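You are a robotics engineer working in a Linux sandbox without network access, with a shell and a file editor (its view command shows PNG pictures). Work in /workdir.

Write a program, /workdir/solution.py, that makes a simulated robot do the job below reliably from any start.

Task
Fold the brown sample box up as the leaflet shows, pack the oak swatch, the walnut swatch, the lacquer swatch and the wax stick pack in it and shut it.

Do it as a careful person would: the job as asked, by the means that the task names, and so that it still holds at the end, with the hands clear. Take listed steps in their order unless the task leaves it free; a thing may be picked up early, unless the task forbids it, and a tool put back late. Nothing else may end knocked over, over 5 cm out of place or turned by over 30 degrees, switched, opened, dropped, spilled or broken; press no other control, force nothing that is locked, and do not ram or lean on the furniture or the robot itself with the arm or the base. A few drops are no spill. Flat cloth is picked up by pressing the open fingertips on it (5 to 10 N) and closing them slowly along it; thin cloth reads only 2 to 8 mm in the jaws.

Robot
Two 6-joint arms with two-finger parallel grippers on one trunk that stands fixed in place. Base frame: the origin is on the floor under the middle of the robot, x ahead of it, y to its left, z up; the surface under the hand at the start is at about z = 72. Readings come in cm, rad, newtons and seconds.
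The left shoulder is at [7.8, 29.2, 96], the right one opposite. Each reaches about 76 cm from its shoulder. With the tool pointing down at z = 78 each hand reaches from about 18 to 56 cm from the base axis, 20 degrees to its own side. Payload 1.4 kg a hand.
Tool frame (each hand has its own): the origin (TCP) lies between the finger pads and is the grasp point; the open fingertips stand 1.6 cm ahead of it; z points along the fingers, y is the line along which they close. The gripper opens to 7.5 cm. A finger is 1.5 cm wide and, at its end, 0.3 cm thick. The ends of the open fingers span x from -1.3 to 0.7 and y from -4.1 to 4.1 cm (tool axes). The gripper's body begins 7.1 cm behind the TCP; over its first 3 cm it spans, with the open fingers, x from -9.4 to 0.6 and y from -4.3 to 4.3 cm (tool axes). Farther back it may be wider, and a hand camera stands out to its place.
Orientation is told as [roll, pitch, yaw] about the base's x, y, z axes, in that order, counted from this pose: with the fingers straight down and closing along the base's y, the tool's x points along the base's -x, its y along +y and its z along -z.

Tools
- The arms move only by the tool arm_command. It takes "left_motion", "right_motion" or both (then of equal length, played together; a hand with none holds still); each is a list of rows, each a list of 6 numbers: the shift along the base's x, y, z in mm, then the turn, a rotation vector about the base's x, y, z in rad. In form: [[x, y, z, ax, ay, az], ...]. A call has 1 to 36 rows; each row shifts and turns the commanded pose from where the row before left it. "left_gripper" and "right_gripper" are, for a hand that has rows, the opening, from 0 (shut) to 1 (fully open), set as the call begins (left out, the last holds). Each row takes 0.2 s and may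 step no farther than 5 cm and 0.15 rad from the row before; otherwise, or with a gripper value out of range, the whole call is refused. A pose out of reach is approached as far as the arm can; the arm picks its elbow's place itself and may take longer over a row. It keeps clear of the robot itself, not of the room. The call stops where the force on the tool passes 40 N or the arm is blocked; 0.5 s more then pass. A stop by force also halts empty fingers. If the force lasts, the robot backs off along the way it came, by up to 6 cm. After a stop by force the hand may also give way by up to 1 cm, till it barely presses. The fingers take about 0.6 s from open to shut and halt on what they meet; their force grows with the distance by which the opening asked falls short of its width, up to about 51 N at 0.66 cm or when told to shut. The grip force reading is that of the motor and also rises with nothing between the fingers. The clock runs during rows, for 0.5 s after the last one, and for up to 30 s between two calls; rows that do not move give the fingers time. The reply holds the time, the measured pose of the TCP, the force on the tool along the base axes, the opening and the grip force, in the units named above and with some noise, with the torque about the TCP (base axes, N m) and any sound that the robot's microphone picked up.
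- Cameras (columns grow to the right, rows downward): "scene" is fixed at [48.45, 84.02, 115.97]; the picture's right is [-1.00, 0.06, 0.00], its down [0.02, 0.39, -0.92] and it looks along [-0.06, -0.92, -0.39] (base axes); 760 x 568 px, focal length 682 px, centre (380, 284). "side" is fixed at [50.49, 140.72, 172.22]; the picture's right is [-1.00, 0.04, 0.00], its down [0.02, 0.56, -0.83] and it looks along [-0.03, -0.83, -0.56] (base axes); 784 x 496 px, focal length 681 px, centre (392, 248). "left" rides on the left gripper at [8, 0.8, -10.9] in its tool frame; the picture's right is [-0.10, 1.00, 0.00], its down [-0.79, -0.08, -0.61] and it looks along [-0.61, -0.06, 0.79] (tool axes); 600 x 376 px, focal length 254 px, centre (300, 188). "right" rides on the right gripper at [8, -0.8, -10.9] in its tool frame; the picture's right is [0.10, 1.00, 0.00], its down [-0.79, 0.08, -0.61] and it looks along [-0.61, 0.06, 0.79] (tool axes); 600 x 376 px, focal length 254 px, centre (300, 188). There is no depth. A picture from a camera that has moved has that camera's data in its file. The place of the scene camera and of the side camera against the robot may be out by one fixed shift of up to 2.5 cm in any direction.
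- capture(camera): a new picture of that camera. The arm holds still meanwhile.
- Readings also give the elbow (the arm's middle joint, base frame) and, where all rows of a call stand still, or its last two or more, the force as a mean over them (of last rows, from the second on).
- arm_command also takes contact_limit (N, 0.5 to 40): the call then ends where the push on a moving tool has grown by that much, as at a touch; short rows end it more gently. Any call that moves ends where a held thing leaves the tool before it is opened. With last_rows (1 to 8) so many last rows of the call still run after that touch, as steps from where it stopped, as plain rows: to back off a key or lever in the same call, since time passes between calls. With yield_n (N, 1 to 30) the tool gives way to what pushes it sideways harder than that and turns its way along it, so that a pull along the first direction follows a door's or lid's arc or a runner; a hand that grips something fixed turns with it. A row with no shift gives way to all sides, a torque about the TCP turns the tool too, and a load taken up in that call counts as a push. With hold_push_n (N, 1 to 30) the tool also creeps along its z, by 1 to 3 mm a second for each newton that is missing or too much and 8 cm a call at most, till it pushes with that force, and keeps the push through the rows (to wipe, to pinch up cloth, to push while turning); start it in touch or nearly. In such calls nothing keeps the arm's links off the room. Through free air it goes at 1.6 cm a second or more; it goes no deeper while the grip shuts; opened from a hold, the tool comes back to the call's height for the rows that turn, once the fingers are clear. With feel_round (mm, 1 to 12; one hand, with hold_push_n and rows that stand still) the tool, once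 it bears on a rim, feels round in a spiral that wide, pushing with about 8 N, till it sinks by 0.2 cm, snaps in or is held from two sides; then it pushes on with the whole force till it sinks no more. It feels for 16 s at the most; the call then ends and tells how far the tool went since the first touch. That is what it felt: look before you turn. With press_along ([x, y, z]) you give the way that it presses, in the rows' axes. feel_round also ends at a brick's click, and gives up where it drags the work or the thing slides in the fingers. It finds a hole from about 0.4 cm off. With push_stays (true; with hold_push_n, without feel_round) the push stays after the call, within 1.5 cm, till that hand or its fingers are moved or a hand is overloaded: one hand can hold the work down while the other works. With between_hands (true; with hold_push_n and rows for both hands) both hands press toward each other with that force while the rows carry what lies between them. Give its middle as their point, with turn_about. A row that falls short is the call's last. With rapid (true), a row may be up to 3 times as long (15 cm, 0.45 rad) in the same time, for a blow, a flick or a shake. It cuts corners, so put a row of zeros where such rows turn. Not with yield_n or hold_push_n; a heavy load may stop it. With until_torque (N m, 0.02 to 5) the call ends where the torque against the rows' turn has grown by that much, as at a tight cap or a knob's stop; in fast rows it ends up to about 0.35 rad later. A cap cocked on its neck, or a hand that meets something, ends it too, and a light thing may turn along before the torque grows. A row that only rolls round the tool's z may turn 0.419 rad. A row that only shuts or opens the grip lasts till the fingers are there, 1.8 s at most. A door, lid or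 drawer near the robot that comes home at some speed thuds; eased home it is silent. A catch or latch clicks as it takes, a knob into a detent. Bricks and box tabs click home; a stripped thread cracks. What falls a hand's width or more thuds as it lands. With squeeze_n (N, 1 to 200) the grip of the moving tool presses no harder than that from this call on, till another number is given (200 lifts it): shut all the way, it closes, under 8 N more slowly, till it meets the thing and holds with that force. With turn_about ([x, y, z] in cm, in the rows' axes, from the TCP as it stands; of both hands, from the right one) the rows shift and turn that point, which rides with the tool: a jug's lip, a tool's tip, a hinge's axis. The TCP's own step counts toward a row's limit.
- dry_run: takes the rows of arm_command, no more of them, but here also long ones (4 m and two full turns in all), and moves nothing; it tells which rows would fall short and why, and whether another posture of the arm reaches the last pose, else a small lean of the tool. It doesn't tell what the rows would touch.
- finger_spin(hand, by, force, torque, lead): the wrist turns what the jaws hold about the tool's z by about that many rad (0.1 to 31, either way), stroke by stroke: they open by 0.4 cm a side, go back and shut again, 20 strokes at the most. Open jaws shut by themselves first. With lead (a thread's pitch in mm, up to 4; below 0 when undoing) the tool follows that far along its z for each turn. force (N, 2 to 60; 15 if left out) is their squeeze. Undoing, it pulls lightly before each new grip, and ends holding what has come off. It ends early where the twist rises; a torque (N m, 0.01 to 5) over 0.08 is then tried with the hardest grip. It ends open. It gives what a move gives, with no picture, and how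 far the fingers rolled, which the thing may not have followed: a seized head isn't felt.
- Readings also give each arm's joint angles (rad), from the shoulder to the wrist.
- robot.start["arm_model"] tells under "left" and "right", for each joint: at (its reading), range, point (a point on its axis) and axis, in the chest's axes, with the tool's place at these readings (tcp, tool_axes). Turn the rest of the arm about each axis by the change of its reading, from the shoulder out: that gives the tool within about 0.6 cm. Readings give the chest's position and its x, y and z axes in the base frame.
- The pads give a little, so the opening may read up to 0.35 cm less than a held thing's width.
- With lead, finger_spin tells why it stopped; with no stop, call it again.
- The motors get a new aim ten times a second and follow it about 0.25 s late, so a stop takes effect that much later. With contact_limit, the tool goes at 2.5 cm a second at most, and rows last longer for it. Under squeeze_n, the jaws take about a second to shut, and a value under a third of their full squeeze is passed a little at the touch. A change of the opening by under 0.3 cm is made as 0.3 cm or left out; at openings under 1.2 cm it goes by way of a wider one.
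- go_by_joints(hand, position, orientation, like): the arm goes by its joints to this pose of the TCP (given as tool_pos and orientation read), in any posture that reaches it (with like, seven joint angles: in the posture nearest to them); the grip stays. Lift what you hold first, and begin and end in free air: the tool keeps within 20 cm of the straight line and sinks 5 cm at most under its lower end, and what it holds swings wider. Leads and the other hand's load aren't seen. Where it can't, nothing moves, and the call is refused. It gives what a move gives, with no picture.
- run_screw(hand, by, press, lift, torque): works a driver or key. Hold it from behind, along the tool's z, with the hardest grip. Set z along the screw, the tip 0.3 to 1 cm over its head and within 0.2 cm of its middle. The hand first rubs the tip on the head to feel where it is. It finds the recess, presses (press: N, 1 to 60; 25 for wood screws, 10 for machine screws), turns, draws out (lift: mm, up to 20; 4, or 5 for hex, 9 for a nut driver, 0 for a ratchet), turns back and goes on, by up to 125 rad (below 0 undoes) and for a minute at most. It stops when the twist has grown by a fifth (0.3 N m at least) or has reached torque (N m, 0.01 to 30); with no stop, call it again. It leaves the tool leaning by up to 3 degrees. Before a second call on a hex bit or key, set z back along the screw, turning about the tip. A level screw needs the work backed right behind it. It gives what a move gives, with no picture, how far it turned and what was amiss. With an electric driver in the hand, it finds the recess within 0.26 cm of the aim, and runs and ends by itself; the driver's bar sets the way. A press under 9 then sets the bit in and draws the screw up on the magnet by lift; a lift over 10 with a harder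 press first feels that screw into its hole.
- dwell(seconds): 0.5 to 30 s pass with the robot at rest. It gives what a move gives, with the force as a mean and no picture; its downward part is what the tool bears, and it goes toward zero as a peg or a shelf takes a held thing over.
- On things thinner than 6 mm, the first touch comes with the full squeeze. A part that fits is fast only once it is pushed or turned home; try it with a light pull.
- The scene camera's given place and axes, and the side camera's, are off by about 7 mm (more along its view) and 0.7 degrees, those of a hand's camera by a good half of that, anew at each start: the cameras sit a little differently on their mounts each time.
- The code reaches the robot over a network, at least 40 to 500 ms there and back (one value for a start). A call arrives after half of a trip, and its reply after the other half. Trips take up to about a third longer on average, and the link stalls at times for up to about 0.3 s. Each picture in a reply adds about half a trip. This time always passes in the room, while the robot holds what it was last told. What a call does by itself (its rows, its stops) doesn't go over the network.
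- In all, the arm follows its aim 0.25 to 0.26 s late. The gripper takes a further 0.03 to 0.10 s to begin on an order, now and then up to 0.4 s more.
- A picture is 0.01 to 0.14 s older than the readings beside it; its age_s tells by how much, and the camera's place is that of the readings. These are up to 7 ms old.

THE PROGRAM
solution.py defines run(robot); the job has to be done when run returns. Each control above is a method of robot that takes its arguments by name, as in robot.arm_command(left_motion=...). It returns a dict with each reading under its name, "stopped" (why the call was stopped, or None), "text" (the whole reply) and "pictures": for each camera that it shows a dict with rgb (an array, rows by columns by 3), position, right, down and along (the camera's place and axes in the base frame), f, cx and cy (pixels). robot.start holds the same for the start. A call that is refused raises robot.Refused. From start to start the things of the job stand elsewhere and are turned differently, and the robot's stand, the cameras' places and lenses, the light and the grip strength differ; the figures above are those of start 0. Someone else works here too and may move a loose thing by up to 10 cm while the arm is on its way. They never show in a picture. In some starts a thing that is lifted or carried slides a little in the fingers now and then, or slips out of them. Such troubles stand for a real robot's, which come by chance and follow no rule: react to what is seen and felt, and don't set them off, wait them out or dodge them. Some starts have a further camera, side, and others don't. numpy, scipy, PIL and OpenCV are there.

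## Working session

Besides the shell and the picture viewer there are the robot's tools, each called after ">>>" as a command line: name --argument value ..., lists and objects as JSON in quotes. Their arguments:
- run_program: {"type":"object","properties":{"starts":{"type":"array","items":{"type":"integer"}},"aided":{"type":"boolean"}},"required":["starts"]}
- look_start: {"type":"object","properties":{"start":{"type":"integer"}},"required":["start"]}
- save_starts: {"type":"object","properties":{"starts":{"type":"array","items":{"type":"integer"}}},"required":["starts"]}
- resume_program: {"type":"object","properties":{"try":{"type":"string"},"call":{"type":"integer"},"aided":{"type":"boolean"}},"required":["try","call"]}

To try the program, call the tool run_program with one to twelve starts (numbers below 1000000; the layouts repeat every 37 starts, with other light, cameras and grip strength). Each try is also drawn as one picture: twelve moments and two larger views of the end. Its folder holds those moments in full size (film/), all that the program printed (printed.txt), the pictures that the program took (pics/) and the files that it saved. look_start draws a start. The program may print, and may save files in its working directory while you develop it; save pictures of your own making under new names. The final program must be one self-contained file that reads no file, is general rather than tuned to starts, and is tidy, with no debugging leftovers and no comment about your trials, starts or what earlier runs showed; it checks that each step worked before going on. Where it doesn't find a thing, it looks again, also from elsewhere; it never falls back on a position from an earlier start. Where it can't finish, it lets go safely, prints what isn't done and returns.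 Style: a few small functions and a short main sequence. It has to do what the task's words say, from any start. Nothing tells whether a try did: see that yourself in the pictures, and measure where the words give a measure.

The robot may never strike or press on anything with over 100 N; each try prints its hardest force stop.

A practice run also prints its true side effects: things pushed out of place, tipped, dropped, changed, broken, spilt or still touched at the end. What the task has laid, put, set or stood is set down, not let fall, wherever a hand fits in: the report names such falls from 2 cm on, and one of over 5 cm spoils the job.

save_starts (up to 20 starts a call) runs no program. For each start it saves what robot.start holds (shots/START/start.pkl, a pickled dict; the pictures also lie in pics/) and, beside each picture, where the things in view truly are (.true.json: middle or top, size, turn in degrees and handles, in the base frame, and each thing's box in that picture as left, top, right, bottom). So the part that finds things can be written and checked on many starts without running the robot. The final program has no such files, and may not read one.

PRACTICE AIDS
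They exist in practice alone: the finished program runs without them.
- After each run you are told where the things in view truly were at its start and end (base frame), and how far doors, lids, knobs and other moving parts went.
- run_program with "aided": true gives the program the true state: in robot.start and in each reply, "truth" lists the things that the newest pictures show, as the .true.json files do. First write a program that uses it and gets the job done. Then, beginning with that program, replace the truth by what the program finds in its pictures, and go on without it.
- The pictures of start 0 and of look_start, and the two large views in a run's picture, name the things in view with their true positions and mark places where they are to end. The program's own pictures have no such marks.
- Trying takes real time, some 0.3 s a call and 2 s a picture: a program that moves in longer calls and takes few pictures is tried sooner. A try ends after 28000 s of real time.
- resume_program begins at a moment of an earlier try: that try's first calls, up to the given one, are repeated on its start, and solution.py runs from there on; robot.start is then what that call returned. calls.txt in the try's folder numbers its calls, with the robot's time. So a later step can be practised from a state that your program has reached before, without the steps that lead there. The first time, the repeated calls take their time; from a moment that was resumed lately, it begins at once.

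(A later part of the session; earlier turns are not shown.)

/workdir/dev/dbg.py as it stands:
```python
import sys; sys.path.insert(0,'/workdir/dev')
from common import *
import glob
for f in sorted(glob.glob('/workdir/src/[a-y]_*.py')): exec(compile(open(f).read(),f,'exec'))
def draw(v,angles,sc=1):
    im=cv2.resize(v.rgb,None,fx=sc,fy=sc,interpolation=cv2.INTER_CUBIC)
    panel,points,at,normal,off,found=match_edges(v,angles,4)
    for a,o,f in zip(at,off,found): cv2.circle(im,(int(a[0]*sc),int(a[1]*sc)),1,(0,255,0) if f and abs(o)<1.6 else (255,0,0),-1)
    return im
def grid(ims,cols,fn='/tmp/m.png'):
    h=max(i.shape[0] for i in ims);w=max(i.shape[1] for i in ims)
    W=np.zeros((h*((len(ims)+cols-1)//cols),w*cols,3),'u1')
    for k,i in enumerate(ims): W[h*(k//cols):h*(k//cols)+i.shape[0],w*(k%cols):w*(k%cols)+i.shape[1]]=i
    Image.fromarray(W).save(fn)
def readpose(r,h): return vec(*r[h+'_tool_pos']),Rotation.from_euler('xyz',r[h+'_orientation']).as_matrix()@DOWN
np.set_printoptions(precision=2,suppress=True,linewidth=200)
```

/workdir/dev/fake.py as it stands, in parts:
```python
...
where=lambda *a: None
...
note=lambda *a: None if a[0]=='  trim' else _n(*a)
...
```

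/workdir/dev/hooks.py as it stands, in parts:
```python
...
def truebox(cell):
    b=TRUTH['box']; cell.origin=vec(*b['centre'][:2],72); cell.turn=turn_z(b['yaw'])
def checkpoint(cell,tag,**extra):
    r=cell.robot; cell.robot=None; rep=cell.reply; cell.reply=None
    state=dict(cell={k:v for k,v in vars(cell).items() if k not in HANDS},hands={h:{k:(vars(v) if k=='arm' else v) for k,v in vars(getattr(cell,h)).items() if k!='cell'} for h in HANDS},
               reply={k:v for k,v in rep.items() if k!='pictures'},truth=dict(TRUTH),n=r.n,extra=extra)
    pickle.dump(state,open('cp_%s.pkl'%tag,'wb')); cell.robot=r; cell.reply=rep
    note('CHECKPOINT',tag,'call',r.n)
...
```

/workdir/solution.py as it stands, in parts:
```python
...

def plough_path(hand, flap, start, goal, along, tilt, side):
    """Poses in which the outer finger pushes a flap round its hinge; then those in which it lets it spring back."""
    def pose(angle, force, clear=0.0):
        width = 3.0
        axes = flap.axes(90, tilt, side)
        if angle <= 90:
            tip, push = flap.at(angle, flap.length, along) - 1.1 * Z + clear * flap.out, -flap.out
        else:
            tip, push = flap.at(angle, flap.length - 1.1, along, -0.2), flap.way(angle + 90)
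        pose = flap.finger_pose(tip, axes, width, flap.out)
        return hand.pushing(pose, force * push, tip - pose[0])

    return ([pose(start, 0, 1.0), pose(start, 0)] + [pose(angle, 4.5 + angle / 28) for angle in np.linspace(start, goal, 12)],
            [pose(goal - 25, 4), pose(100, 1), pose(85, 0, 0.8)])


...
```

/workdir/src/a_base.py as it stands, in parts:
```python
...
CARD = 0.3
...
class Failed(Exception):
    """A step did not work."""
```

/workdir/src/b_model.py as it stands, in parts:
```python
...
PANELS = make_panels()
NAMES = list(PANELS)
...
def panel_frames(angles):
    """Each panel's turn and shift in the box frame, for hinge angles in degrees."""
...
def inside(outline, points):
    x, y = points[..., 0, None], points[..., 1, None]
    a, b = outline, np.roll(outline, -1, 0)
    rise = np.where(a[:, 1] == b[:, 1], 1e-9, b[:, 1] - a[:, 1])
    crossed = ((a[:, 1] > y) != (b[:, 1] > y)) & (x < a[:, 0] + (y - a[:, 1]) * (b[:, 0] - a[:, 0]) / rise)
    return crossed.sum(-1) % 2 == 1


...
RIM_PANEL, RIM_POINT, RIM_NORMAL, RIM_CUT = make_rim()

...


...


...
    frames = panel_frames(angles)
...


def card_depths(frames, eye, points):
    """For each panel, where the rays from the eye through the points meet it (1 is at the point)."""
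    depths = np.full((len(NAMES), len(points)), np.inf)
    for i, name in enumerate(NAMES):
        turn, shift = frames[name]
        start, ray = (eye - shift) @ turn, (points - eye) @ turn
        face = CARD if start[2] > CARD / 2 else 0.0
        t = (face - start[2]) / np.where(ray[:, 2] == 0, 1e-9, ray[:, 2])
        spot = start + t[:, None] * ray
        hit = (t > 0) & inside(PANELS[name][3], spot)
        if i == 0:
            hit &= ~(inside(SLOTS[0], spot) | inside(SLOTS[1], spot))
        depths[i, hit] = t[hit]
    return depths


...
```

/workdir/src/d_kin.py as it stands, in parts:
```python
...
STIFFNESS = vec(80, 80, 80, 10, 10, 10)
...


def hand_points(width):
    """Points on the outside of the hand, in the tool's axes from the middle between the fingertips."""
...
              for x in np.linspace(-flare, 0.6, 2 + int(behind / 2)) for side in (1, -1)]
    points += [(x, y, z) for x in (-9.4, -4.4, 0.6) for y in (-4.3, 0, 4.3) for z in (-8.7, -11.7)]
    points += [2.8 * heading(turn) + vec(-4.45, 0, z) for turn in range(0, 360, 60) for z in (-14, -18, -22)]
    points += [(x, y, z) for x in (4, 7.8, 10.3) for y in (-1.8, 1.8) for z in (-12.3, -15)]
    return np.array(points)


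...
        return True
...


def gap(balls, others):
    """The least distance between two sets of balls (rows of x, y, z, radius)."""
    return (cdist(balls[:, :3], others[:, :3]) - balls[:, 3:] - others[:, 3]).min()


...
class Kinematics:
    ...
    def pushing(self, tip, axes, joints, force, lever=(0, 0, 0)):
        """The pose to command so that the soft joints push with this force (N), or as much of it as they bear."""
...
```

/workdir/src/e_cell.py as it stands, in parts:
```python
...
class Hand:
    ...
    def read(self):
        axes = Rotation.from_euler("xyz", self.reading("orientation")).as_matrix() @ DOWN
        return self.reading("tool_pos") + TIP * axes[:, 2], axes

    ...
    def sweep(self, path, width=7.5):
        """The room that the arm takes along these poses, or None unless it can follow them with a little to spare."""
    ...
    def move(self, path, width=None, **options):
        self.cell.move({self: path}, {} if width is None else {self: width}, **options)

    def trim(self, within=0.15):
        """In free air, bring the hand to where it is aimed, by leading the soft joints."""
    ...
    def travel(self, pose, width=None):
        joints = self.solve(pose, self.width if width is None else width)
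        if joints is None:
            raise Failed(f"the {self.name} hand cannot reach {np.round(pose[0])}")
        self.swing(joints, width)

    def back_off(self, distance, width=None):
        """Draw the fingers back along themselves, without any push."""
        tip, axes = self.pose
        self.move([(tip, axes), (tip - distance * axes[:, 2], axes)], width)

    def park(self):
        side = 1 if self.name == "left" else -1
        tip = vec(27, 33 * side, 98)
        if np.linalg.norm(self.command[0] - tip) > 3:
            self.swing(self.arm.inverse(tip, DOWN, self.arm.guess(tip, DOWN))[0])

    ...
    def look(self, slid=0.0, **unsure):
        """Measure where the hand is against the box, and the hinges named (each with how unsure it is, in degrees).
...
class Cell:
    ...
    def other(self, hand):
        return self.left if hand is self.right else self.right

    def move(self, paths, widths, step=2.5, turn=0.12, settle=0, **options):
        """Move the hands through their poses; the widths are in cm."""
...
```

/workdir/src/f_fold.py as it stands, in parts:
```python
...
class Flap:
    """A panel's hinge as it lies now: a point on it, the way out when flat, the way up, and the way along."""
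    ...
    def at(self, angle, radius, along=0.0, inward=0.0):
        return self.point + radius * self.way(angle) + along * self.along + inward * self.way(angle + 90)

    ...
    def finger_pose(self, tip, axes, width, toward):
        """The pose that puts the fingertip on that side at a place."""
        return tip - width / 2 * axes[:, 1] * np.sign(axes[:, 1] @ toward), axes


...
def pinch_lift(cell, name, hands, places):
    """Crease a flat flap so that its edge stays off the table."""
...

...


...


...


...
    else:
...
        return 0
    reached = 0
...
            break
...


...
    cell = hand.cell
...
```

```bash
cd /workdir; cut -c1-170 $(dev/last)/log.txt
```

```text
--- hold left [-5.0,-4.0,0.3] 20 0 for sideR 5 15 -1 of 17 gap 3.45
look 14 l [230,287] off [-0.1,0.7,-0.2] [-0.3,0.2,-1.7] boxerr [0.0,0.2] -2.4
  holding 15 l tip [-4.9,-4.4,0.1] w 0.0 g 42 F [1,-1,16] sideR=15 boxerr [0.0,0.2] -2.4
look 17 r [161,163] off [0.3,-0.4,-0.2] [-0.9,3.7,0.4] boxerr [-0.1,0.0] -1.6 sideR 14/15
  trim 22 [1.1,-0.01,-0.78] [0.23,0.04,-0.07] [0.8,-1.9,0.2]
  plough 23 r tip [11.6,4.9,0.4] w 3.06 g 1 F [5,3,7]  boxerr [-0.1,0.0] -1.6
  plough 24 r tip [7.4,5.7,2.4] w 3.03 g 0 F [0,0,0] sideR=10 boxerr [-0.2,0.1] -0.6
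  plough 25 r tip [4.5,5.8,4.0] w 3.03 g 0 F [0,0,-1] sideR=10 boxerr [-0.2,0.1] -0.6
  plough 26 r tip [1.8,6.0,5.1] w 3.03 g 0 F [1,1,1] sideR=10 boxerr [-0.2,0.1] -0.6
  plough 27 r tip [0.7,6.2,4.4] w 3.03 g 0 F [0,0,0] sideR=10 boxerr [-0.2,0.1] -0.6
  plough 28 r tip [1.0,6.5,2.2] w 3.03 g 0 F [2,0,0] sideR=10 boxerr [-0.2,0.1] -0.6
  plough 29 r tip [1.9,6.7,0.9] w 3.03 g 0 F [1,-1,0] sideR=10 boxerr [-0.2,0.1] -0.6
look 31 r [113,152] off [0.1,-0.4,-0.4] [-0.6,3.1,0.3] boxerr [0.1,0.0] -1.0 sideR 83/10
--- pinch sideL right 2 1
look 36 r [160,188] off [0.2,-0.7,0.1] [-3.0,3.6,-0.0] boxerr [0.1,0.5] -1.5 sideL -0/0
  trim 38 [0.28,-0.21,-0.56] [0.01,0.01,0.05] [-0.5,-0.6,-0.1]
  shut 40 r tip [-9.9,1.9,-0.3] w 6.75 g 15 F [-2,-1,25]  boxerr [0.0,0.5] -1.5
  rolled 41 r tip [-8.3,1.9,1.9] w 4.02 g 0 F [3,-1,24] sideL=15 boxerr [0.0,0.4] -1.5
look 44 r [133,166] off [0.2,-0.7,0.3] [-3.5,3.5,-0.1] boxerr [0.2,0.5] -1.5 sideL 13/15
CHECKPOINT sideL call 44
--- hold left [5.0,-4.0,0.3] 20 -80 for sideL 5 15 -1 of 17 gap 2.9
look 47 l [143,199] off [0.3,0.5,-1.2] [-0.5,0.4,-2.8] boxerr [-0.1,0.8] -2.5
  holding 48 l tip [5.7,-5.5,-0.9] w 0.0 g 42 F [0,0,14] sideR=10 sideL=15 boxerr [-0.1,0.7] -2.5
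look 50 r [116,124] off [-0.0,-0.0,-0.6] [-1.9,3.6,0.3] boxerr [-0.1,0.1] -2.2 sideL 14/15
  trim 55 [0.86,0.82,-1.06] [0.16,0.09,-0.1] [1.7,-1.6,-0.3]
  plough 56 r tip [-11.3,5.3,0.2] w 3.03 g 2 F [-6,1,2] sideL=4 boxerr [-0.0,0.2] -2.2
  plough 57 r tip [-7.2,5.3,0.6] w 3.0 g 0 F [-1,0,0] sideL=10 boxerr [1.3,1.0] -10.2
  plough 58 r tip [-3.2,5.1,1.0] w 3.0 g 0 F [-1,1,-1] sideL=10 boxerr [1.3,1.0] -10.2
  plough 59 r tip [-0.5,5.0,1.5] w 3.0 g 0 F [0,0,0] sideL=10 boxerr [1.3,1.0] -10.2
  plough 60 r tip [2.0,5.2,0.5] w 3.0 g 0 F [-2,0,-1] sideL=10 boxerr [1.3,1.0] -10.2
  plough 61 r tip [2.4,5.5,-0.0] w 3.0 g 0 F [-2,1,6] sideL=10 boxerr [1.3,1.0] -10.2
  plough 62 r tip [2.3,5.4,-0.1] w 3.0 g 0 F [-1,0,8] sideL=10 boxerr [1.3,1.0] -10.2
look 64 r [10,101] off [-0.3,-0.1,-0.9] [-1.5,4.0,-0.7] boxerr [1.8,0.6] -13.1 sideL 92/10
CHECKPOINT sides call 66
END sideR=10 sideL=10
```

```bash
cd /workdir
python3 - <<'EOF'
s=open('src/b_model.py').read()
s=s.replace('''def card_depths(''','''def make_grid():
    """Points all over each panel."""
    grid = np.mgrid[-13.3:13.4:0.7, -17.8:30.6:0.7, CARD / 2:CARD].reshape(3, -1).T
    return {name: np.r_[grid[inside(PANELS[name][3], grid)], RIM_POINT[RIM_PANEL == i]] for i, name in enumerate(NAMES)}


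GRID = make_grid()


def card_points(angles, without=()):
    frames = panel_frames(angles)
    return np.concatenate([GRID[name] @ frames[name][0].T + frames[name][1] for name in NAMES if name not in without])


def card_depths(''',1)
open('src/b_model.py','w').write(s)
s=open('src/d_kin.py').read()
s=s.replace('''

def hand_points(width):''','''FINGER = np.array([(0, 0.6, 0.25), (1.6, 1.3, 0.5), (3, 2.5, 0.8), (4.7, 4, 1.5), (6.5, 7.3, 2.4), (8, 9.4, 2.55),
                   (10.5, 9.4, 2.55)])


def hand_points(width):''',1)
s=s.replace('''    points = [(x, side * (width / 2 + thickness), -behind)
              for behind, flare, thickness in ((0, 0.6, 0.25), (1.6, 1.3, 0.5), (3, 2.5, 0.8), (4.7, 4, 1.5),
                                               (6.5, 7.3, 2.4), (8, 9.4, 2.55), (10.5, 9.4, 2.55))
''','''    points = [(x, side * (width / 2 + thickness), -behind) for behind, flare, thickness in FINGER
''',1)
s=s.replace('''def gap(''','''def hand_meets(pose, width, points, margin=0.3):
    """Whether the hand, short of its very tips, meets the table or any of the points."""
    own = hand_points(width)
    if (own[own[:, 2] < -2] @ pose[1][2]).min() + pose[0][2] < margin:
        return True
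    x, y, z = ((points - pose[0]) @ pose[1]).T
    y, behind = np.abs(y), -z
    flare, thickness = (np.interp(behind, FINGER[:, 0], FINGER[:, i]) + margin for i in (1, 2))
    finger = (np.abs(behind - 5.5) < 5.5) & (x > -flare) & (x < 0.6 + margin) & (y > width / 2 - margin) & (y < width / 2 + thickness)
    palm = (np.abs(behind - 10.2) < 1.5 + margin) & (np.abs(x + 4.4) < 5 + margin) & (y < 4.3 + margin)
    wrist = (np.abs(behind - 20) < 9) & (np.hypot(x + 4.45, y) < 3 + margin)
    camera = (np.abs(behind - 13.6) < 1.4 + margin) & (np.abs(x - 5) < 5.3 + margin) & (y < 1.8 + margin)
    return (finger | palm | wrist | camera).any()


def gap(''',1)
open('src/d_kin.py','w').write(s)
s=open('src/f_fold.py').read()
s=s[:s.index('def plough_path')]
s+='''def resting(most):
    """The angle to which a crease springs back."""
    return 0.68 * (most - 17)


def roll_pose(hand, flap, angle, along, tilt, side, press=0.0):
    pose = flap.at(angle, flap.length - 2.0, along), flap.axes(angle, tilt, side)
    return hand.pushing(pose, -press * Z) if press else pose


def scoop_path(flap, along, tilt, side):
    """Poses that bring one fingertip under a flap that is barely off the table, and then shut on it."""
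    axes, corner = flap.axes(48, tilt, side), 0.45 * abs(np.sin(np.radians(tilt)))
    return [flap.finger_pose(flap.at(0, flap.length + out, along, height + corner), axes, width, flap.out)
            for out, height, width in ((2.5, 4.5, 3), (1.2, 0.75, 3), (0.4, 0.25, 3), (-1.4, 0.2, 3),
                                       (-1.5, 0.2, 2.5), (-1.7, 0.35, 1.5), (-2.0, 1.05, 0.6))]


def roll_limit(hand, name, goal, along, tilt, side):
    """How far a hand can turn a flap that it takes by its faces."""
    angles = hand.cell.angles
    flap, start = Flap(angles, name), angles[name]
    if start < 40:
        before, start = scoop_path(flap, along, tilt, side)[:4], 48
    else:
        before = [(flap.at(start, flap.length + 4, along), flap.axes(start, tilt, side))]
    if hand.sweep(before, 3) is None:
        return 0
    reached = 0
    for angle in np.linspace(start, goal, int((goal - start) / 7) + 2):
        pose = roll_pose(hand, flap, angle, along, tilt, side)
        if hand.sweep([pose], 0.3) is None or hand_meets(pose, 0.3, card_points({**angles, name: angle}, [name])):
            break
        reached = angle
    return reached


def take_flap(hand, name, along, tilt, side):
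    """Grip a flap by its faces. Returns the angle at which it is held."""
    cell = hand.cell
    flap, angle = Flap(cell.angles, name), cell.angles[name]
    if angle < 40:
        path, angle = scoop_path(flap, along, tilt, side), 48
        hand.travel(path[0], 3)
        hand.look(slid=0.4, **{name: 4})
        hand.move(path[1:2])
        hand.trim()
        hand.move(path[2:4], step=0.7, settle=1)
        where(hand, "around", name)  # dev
        hand.move(path[4:] + [roll_pose(hand, flap, angle, along, tilt, side)], 0, squeeze_n=200, settle=3)
    else:
        tip, axes = roll_pose(hand, flap, angle, along, tilt, side)
        hand.travel((tip - 6 * axes[:, 2], axes), 4)
        hand.look(slid=0.4, **{name: 6})
        angle = cell.angles[name]
        tip, axes = roll_pose(hand, flap, angle, along, tilt, side)
        hand.move([(tip - 3 * axes[:, 2], axes)])
        hand.trim(0.25)
        hand.move([(tip, axes)], step=1.2)
        hand.move([(tip, axes)], 0, squeeze_n=200, settle=3)
    where(hand, "gripped", name)  # dev
    return angle


def fold_side(cell, name, wanted=84):
    """Turn a side wall past upright until it stays up by itself."""
    for _ in range(5):
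        if cell.angles[name] < 10:
            pinch_lift(cell, name, (cell.right, cell.left), (2, 5, -2, -5))
        if cell.angles[name] > wanted - 4:
            return
        goal, best = wanted / 0.68 + 17 + 4, (0,)
        for option in product((cell.right, cell.left), (0, 4, -4), (0, 20, -20, -35, -45), (-1, 1)):
            limit = roll_limit(option[0], name, goal, *option[1:])
            if limit > best[0] + 4:
                best = limit, *option
            if limit > goal - 4:
                break
        if resting(best[0]) < cell.angles[name] + 4:
            raise Failed(f"no hand can turn the {name} any farther")
        limit, hand, *how = best
        note("--- roll", name, limit, hand.name, *how)  # dev
        cell.other(hand).park()
        flap, start = Flap(cell.angles, name), take_flap(hand, name, *how)
        hand.move([roll_pose(hand, flap, angle, *how, press=3) for angle in np.linspace(start, limit, 9)], turn=0.07, settle=2)
        where(hand, "rolled", name)  # dev
        rest = cell.angles[name] = resting(limit)
        hand.move([roll_pose(hand, flap, angle, *how) for angle in np.linspace(limit, max(rest + 6, start), 5)], turn=0.09)
        where(hand, "back", name)  # dev
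        hand.move([hand.aim], 4, settle=1)
        hand.back_off(6)
        hand.look(slid=1.2, **{name: 12})
    raise Failed(f"the {name} does not stay up")
'''
open('src/f_fold.py','w').write(s)
EOF
cat > dev/x5.py <<'EOF'
def job(robot):
    cell=Cell(robot); truebox(cell); L,R=cell.left,cell.right
    for name in ('sideR','sideL'):
        fold_side(cell,name); checkpoint(cell,name)
EOF
python3 dev/fake.py dev/x5.py 22; python3 dev/fake.py dev/x5.py 22 40 -10 -150;  python3 dev/fake.py dev/x5.py 17
```

```text
--- pinch sideR right 2 -1
Traceback (most recent call last):
  File "<string>", line 64, in run
  File "<string>", line 4, in job
  File "/workdir/src/f_fold.py", line 190, in fold_side
    raise Failed(f"no hand can turn the {name} any farther")
Failed: no hand can turn the sideR any farther

END 

0.5s
--- pinch sideR right 2 -1
Traceback (most recent call last):
  File "<string>", line 64, in run
  File "<string>", line 4, in job
  File "/workdir/src/f_fold.py", line 190, in fold_side
    raise Failed(f"no hand can turn the {name} any farther")
Failed: no hand can turn the sideR any farther

END 

0.5s
--- pinch sideR right 2 -1
--- roll sideR 116.95 right 4 20 -1
--- roll sideR 137.57 right 4 -20 1
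CHECKPOINT sideR call 25
--- pinch sideL right 2 1
--- roll sideL 144.53 left 0 -35 -1
CHECKPOINT sideL call 41
END 

1.5s
```

```bash
cd /workdir; wc -l src/*.py dev/*.py
```

```text
   62 src/a_base.py
  151 src/b_model.py
  142 src/c_view.py
  102 src/d_kin.py
  194 src/e_cell.py
  203 src/f_fold.py
   24 dev/common.py
   16 dev/dbg.py
   10 dev/e1.py
   29 dev/e10.py
   47 dev/e11.py
   30 dev/e2.py
   13 dev/e3.py
   10 dev/e4.py
   22 dev/e5.py
   36 dev/e6.py
   32 dev/e7.py
   36 dev/e8.py
   47 dev/e9.py
   33 dev/fake.py
   58 dev/feas.py
   67 dev/hooks.py
   32 dev/kin.py
   13 dev/lag.py
   60 dev/lib0.py
   82 dev/lib1.py
   18 dev/lib2.py
   14 dev/mont.py
   51 dev/outl.py
   17 dev/top.py
   12 dev/x1.py
   28 dev/x2.py
   68 dev/x3.py
    6 dev/x4.py
    4 dev/x5.py
 1769 total
```

```bash
cd /workdir; cat src/a_base.py src/b_model.py
```

```text
from itertools import product

import cv2
import numpy as np
from scipy.ndimage import map_coordinates
from scipy.spatial.distance import cdist
from scipy.spatial.transform import Rotation

HANDS = ("left", "right")
DOWN = np.diag([-1.0, 1.0, -1.0])
X, Y, Z = np.eye(3)
TIP = 1.6
CARD = 0.3


def vec(*values):
    return np.array(values, float)


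def unit(v):
    return v / np.maximum(np.linalg.norm(v, axis=-1, keepdims=True), 1e-9)


def rot(v):
    angle = float(np.sqrt(v[0] ** 2 + v[1] ** 2 + v[2] ** 2))
    if angle < 1e-12:
        return np.eye(3)
    k = np.array([[0, -v[2], v[1]], [v[2], 0, -v[0]], [-v[1], v[0], 0]]) / angle
    return np.eye(3) + np.sin(angle) * k + (1 - np.cos(angle)) * k @ k


def rotvec(matrix):
    return Rotation.from_matrix(matrix).as_rotvec()


def turn_z(degrees):
    return rot([0, 0, np.radians(degrees)])


def heading(degrees):
    return vec(np.cos(np.radians(degrees)), np.sin(np.radians(degrees)), 0)


def wrap(degrees, period=360):
    return (degrees + period / 2) % period - period / 2


def tool_axes(back, camera):
    """The tool's axes when its body lies toward `back` of the fingertips and its camera toward `camera`."""
    z = -unit(back)
    x = unit(camera - (camera @ z) * z)
    return np.array([x, np.cross(z, x), z]).T


def leaning(toward, degrees):
    return np.cos(np.radians(degrees)) * Z + np.sin(np.radians(degrees)) * toward


class Failed(Exception):
    """A step did not work."""


# ---- The box: panels in the flat blank's frame (cm; x to its right, y to the lid) ----

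def mirrored(half):
    return half + [(-x, y) for x, y in half[::-1]]


def make_panels():
    """name: (parent, point on the hinge, outward direction, outline)."""
    panels = {
        "floor": (None, (0, 0), (0, 1), mirrored([(8.65, -7.66), (8.65, 7.66)])),
        "front": ("floor", (0, -7.66), (0, -1), mirrored([(8.75, -12.36), (8.75, -7.66)])),
        "top": ("front", (0, -12.36), (0, -1), mirrored([(8.35, -13.04), (8.35, -12.36)])),
        "inner": ("top", (0, -13.04), (0, -1), mirrored([
            (3.0, -17.55), (3.15, -17.85), (6.3, -17.85), (6.45, -17.55), (8.02, -17.55), (8.35, -13.04)])),
        "back": ("floor", (0, 7.66), (0, 1), mirrored([(8.5, 7.66), (8.5, 12.38)])),
        "lid": ("back", (0, 12.38), (0, 1), mirrored([(8.15, 12.38), (8.15, 26.65)])),
        "tuck": ("lid", (0, 26.65), (0, 1), mirrored([(7.75, 26.65), (6.55, 30.6)]))}
    for tag, s in (("R", 1), ("L", -1)):
        for name, parent, point, out, outline in (
                ("side", "floor", (8.65, 0), (1, 0), [(8.65, -7.33), (13.35, -7.33), (13.35, 7.33), (8.65, 7.33)]),
                ("fear", "side" + tag, (11, -7.33), (0, -1),
                 [(8.95, -13.3), (12.05, -13.3), (13.17, -11.4), (13.17, -7.33), (8.95, -7.33)]),
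                ("bear", "side" + tag, (11, 7.33), (0, 1),
                 [(8.95, 7.33), (13.17, 7.33), (13.17, 10.85), (12.05, 12.75), (8.95, 12.75)]),
                ("wing", "lid", (8.15, 19.5), (1, 0),
                 [(8.15, 13.0), (9.15, 13.3), (10.1, 14.05), (11.1, 15.35), (12.08, 17.05), (12.08, 24.5), (8.15, 25.95)])):
            panels[name + tag] = (parent, (s * point[0], point[1]), (s * out[0], out[1]),
                                  [(s * x, y) for x, y in outline][::s])
    return {name: (parent, vec(*point, CARD / 2), vec(*out, 0), np.array(outline, float))
            for name, (parent, point, out, outline) in panels.items()}


PANELS = make_panels()
NAMES = list(PANELS)
HINGES = NAMES[1:]
SLOTS = [np.array([(s * 2.9, -7.28), (s * 2.9, -6.76), (s * 6.6, -6.76), (s * 6.6, -7.28)][::s]) for s in (1, -1)]


def panel_frames(angles):
    """Each panel's turn and shift in the box frame, for hinge angles in degrees."""
    frames = {"floor": (np.eye(3), np.zeros(3))}
    for name in HINGES:
        parent, point, out, _ = PANELS[name]
        turn, shift = frames[parent]
        fold = rot(vec(out[1], -out[0], 0) * np.radians(angles[name]))
        frames[name] = (turn @ fold, shift + turn @ (point - fold @ point))
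    return frames


def inside(outline, points):
    x, y = points[..., 0, None], points[..., 1, None]
    a, b = outline, np.roll(outline, -1, 0)
    rise = np.where(a[:, 1] == b[:, 1], 1e-9, b[:, 1] - a[:, 1])
    crossed = ((a[:, 1] > y) != (b[:, 1] > y)) & (x < a[:, 0] + (y - a[:, 1]) * (b[:, 0] - a[:, 0]) / rise)
    return crossed.sum(-1) % 2 == 1


def make_rim():
    """Points along all panel edges: panel, place, outward normal, and whether the edge is a cut."""
    rim = []
    loops = [(i, PANELS[name][3]) for i, name in enumerate(NAMES)] + [(0, slot) for slot in SLOTS]
    for index, outline in loops:
        for a, b in zip(outline, np.roll(outline, -1, 0)):
            length = np.linalg.norm(b - a)
            if length < 0.9:
                continue
            normal = vec(b[1] - a[1], a[0] - b[0]) / length
            for t in np.linspace(0.35 / length, 1 - 0.35 / length, int(length * 2)):
                point = a + t * (b - a)
                joined = any(inside(p[3], point + 0.05 * normal) for i, p in enumerate(PANELS.values()) if i != index)
                rim.append((index, *point, CARD / 2, *normal, 0, not joined))
    rim = np.array(rim)
    return rim[:, 0].astype(int), rim[:, 1:4], rim[:, 4:7], rim[:, 7] > 0


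RIM_PANEL, RIM_POINT, RIM_NORMAL, RIM_CUT = make_rim()


def make_grid():
    """Points all over each panel."""
    grid = np.mgrid[-13.3:13.4:0.7, -17.8:30.6:0.7, CARD / 2:CARD].reshape(3, -1).T
    return {name: np.r_[grid[inside(PANELS[name][3], grid)], RIM_POINT[RIM_PANEL == i]] for i, name in enumerate(NAMES)}


GRID = make_grid()


def card_points(angles, without=()):
    frames = panel_frames(angles)
    return np.concatenate([GRID[name] @ frames[name][0].T + frames[name][1] for name in NAMES if name not in without])


def card_depths(frames, eye, points):
    """For each panel, where the rays from the eye through the points meet it (1 is at the point)."""
    depths = np.full((len(NAMES), len(points)), np.inf)
    for i, name in enumerate(NAMES):
        turn, shift = frames[name]
        start, ray = (eye - shift) @ turn, (points - eye) @ turn
        face = CARD if start[2] > CARD / 2 else 0.0
        t = (face - start[2]) / np.where(ray[:, 2] == 0, 1e-9, ray[:, 2])
        spot = start + t[:, None] * ray
        hit = (t > 0) & inside(PANELS[name][3], spot)
        if i == 0:
            hit &= ~(inside(SLOTS[0], spot) | inside(SLOTS[1], spot))
        depths[i, hit] = t[hit]
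    return depths


def visible_edges(angles, eye):
    """Places where, seen from the eye, brown card borders on a dark cut edge or on the background.

    Returns the panels, the points, the edges' directions, and directions that lead off the brown.
    """
    frames = panel_frames(angles)
    turns = np.array([frames[name][0] for name in NAMES])[RIM_PANEL]
    shifts = np.array([frames[name][1] for name in NAMES])[RIM_PANEL]
    middle = np.einsum("nij,nj->ni", turns, RIM_POINT) + shifts
    out = np.einsum("nij,nj->ni", turns, RIM_NORMAL)
    along = np.cross(turns[:, :, 2], out)
    view = unit(eye - middle)
    facing = (view * turns[:, :, 2]).sum(1)
    face = turns[:, :, 2] * np.sign(facing)[:, None]
    across = unit(np.cross(along, view))
    across *= np.sign((across * out).sum(1))[:, None]
    near, far = middle + face * CARD / 2, middle - face * CARD / 2
    reach = np.linalg.norm(eye - middle, axis=1)
    cut_shows = RIM_CUT & (CARD * (view * out).sum(1) / reach > 0.004)
    near = np.where(RIM_CUT[:, None], near, middle + across * CARD / 2)
    outer = np.where(cut_shows[:, None], far, near)
    own = RIM_PANEL[None] == np.arange(len(NAMES))[:, None]
    depths = np.where(own, np.inf, card_depths(frames, eye, near - across * 0.1)).min(0)
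    shown = depths > 1 - 0.25 / reach
    behind = np.where(own & (RIM_PANEL > 0), np.inf, card_depths(frames, eye, outer + across * 0.1)).min(0)
    first = shown & (np.abs(facing) > 0.1) & (cut_shows | np.isinf(behind))
    second = shown & cut_shows & np.isfinite(behind) & (behind > 1)
    return (np.r_[RIM_PANEL[first], RIM_PANEL[second]], np.r_[near[first], far[second]],
            np.r_[along[first], along[second]], np.r_[across[first], -across[second]])


def carried_by(hinge):
    """Which panels turn with a hinge."""
    moved = {hinge}
    for name in HINGES:
        if PANELS[name][0] in moved:
            moved.add(name)
    return np.array([name in moved for name in NAMES])


CARRIED = {hinge: carried_by(hinge) for hinge in HINGES}
```

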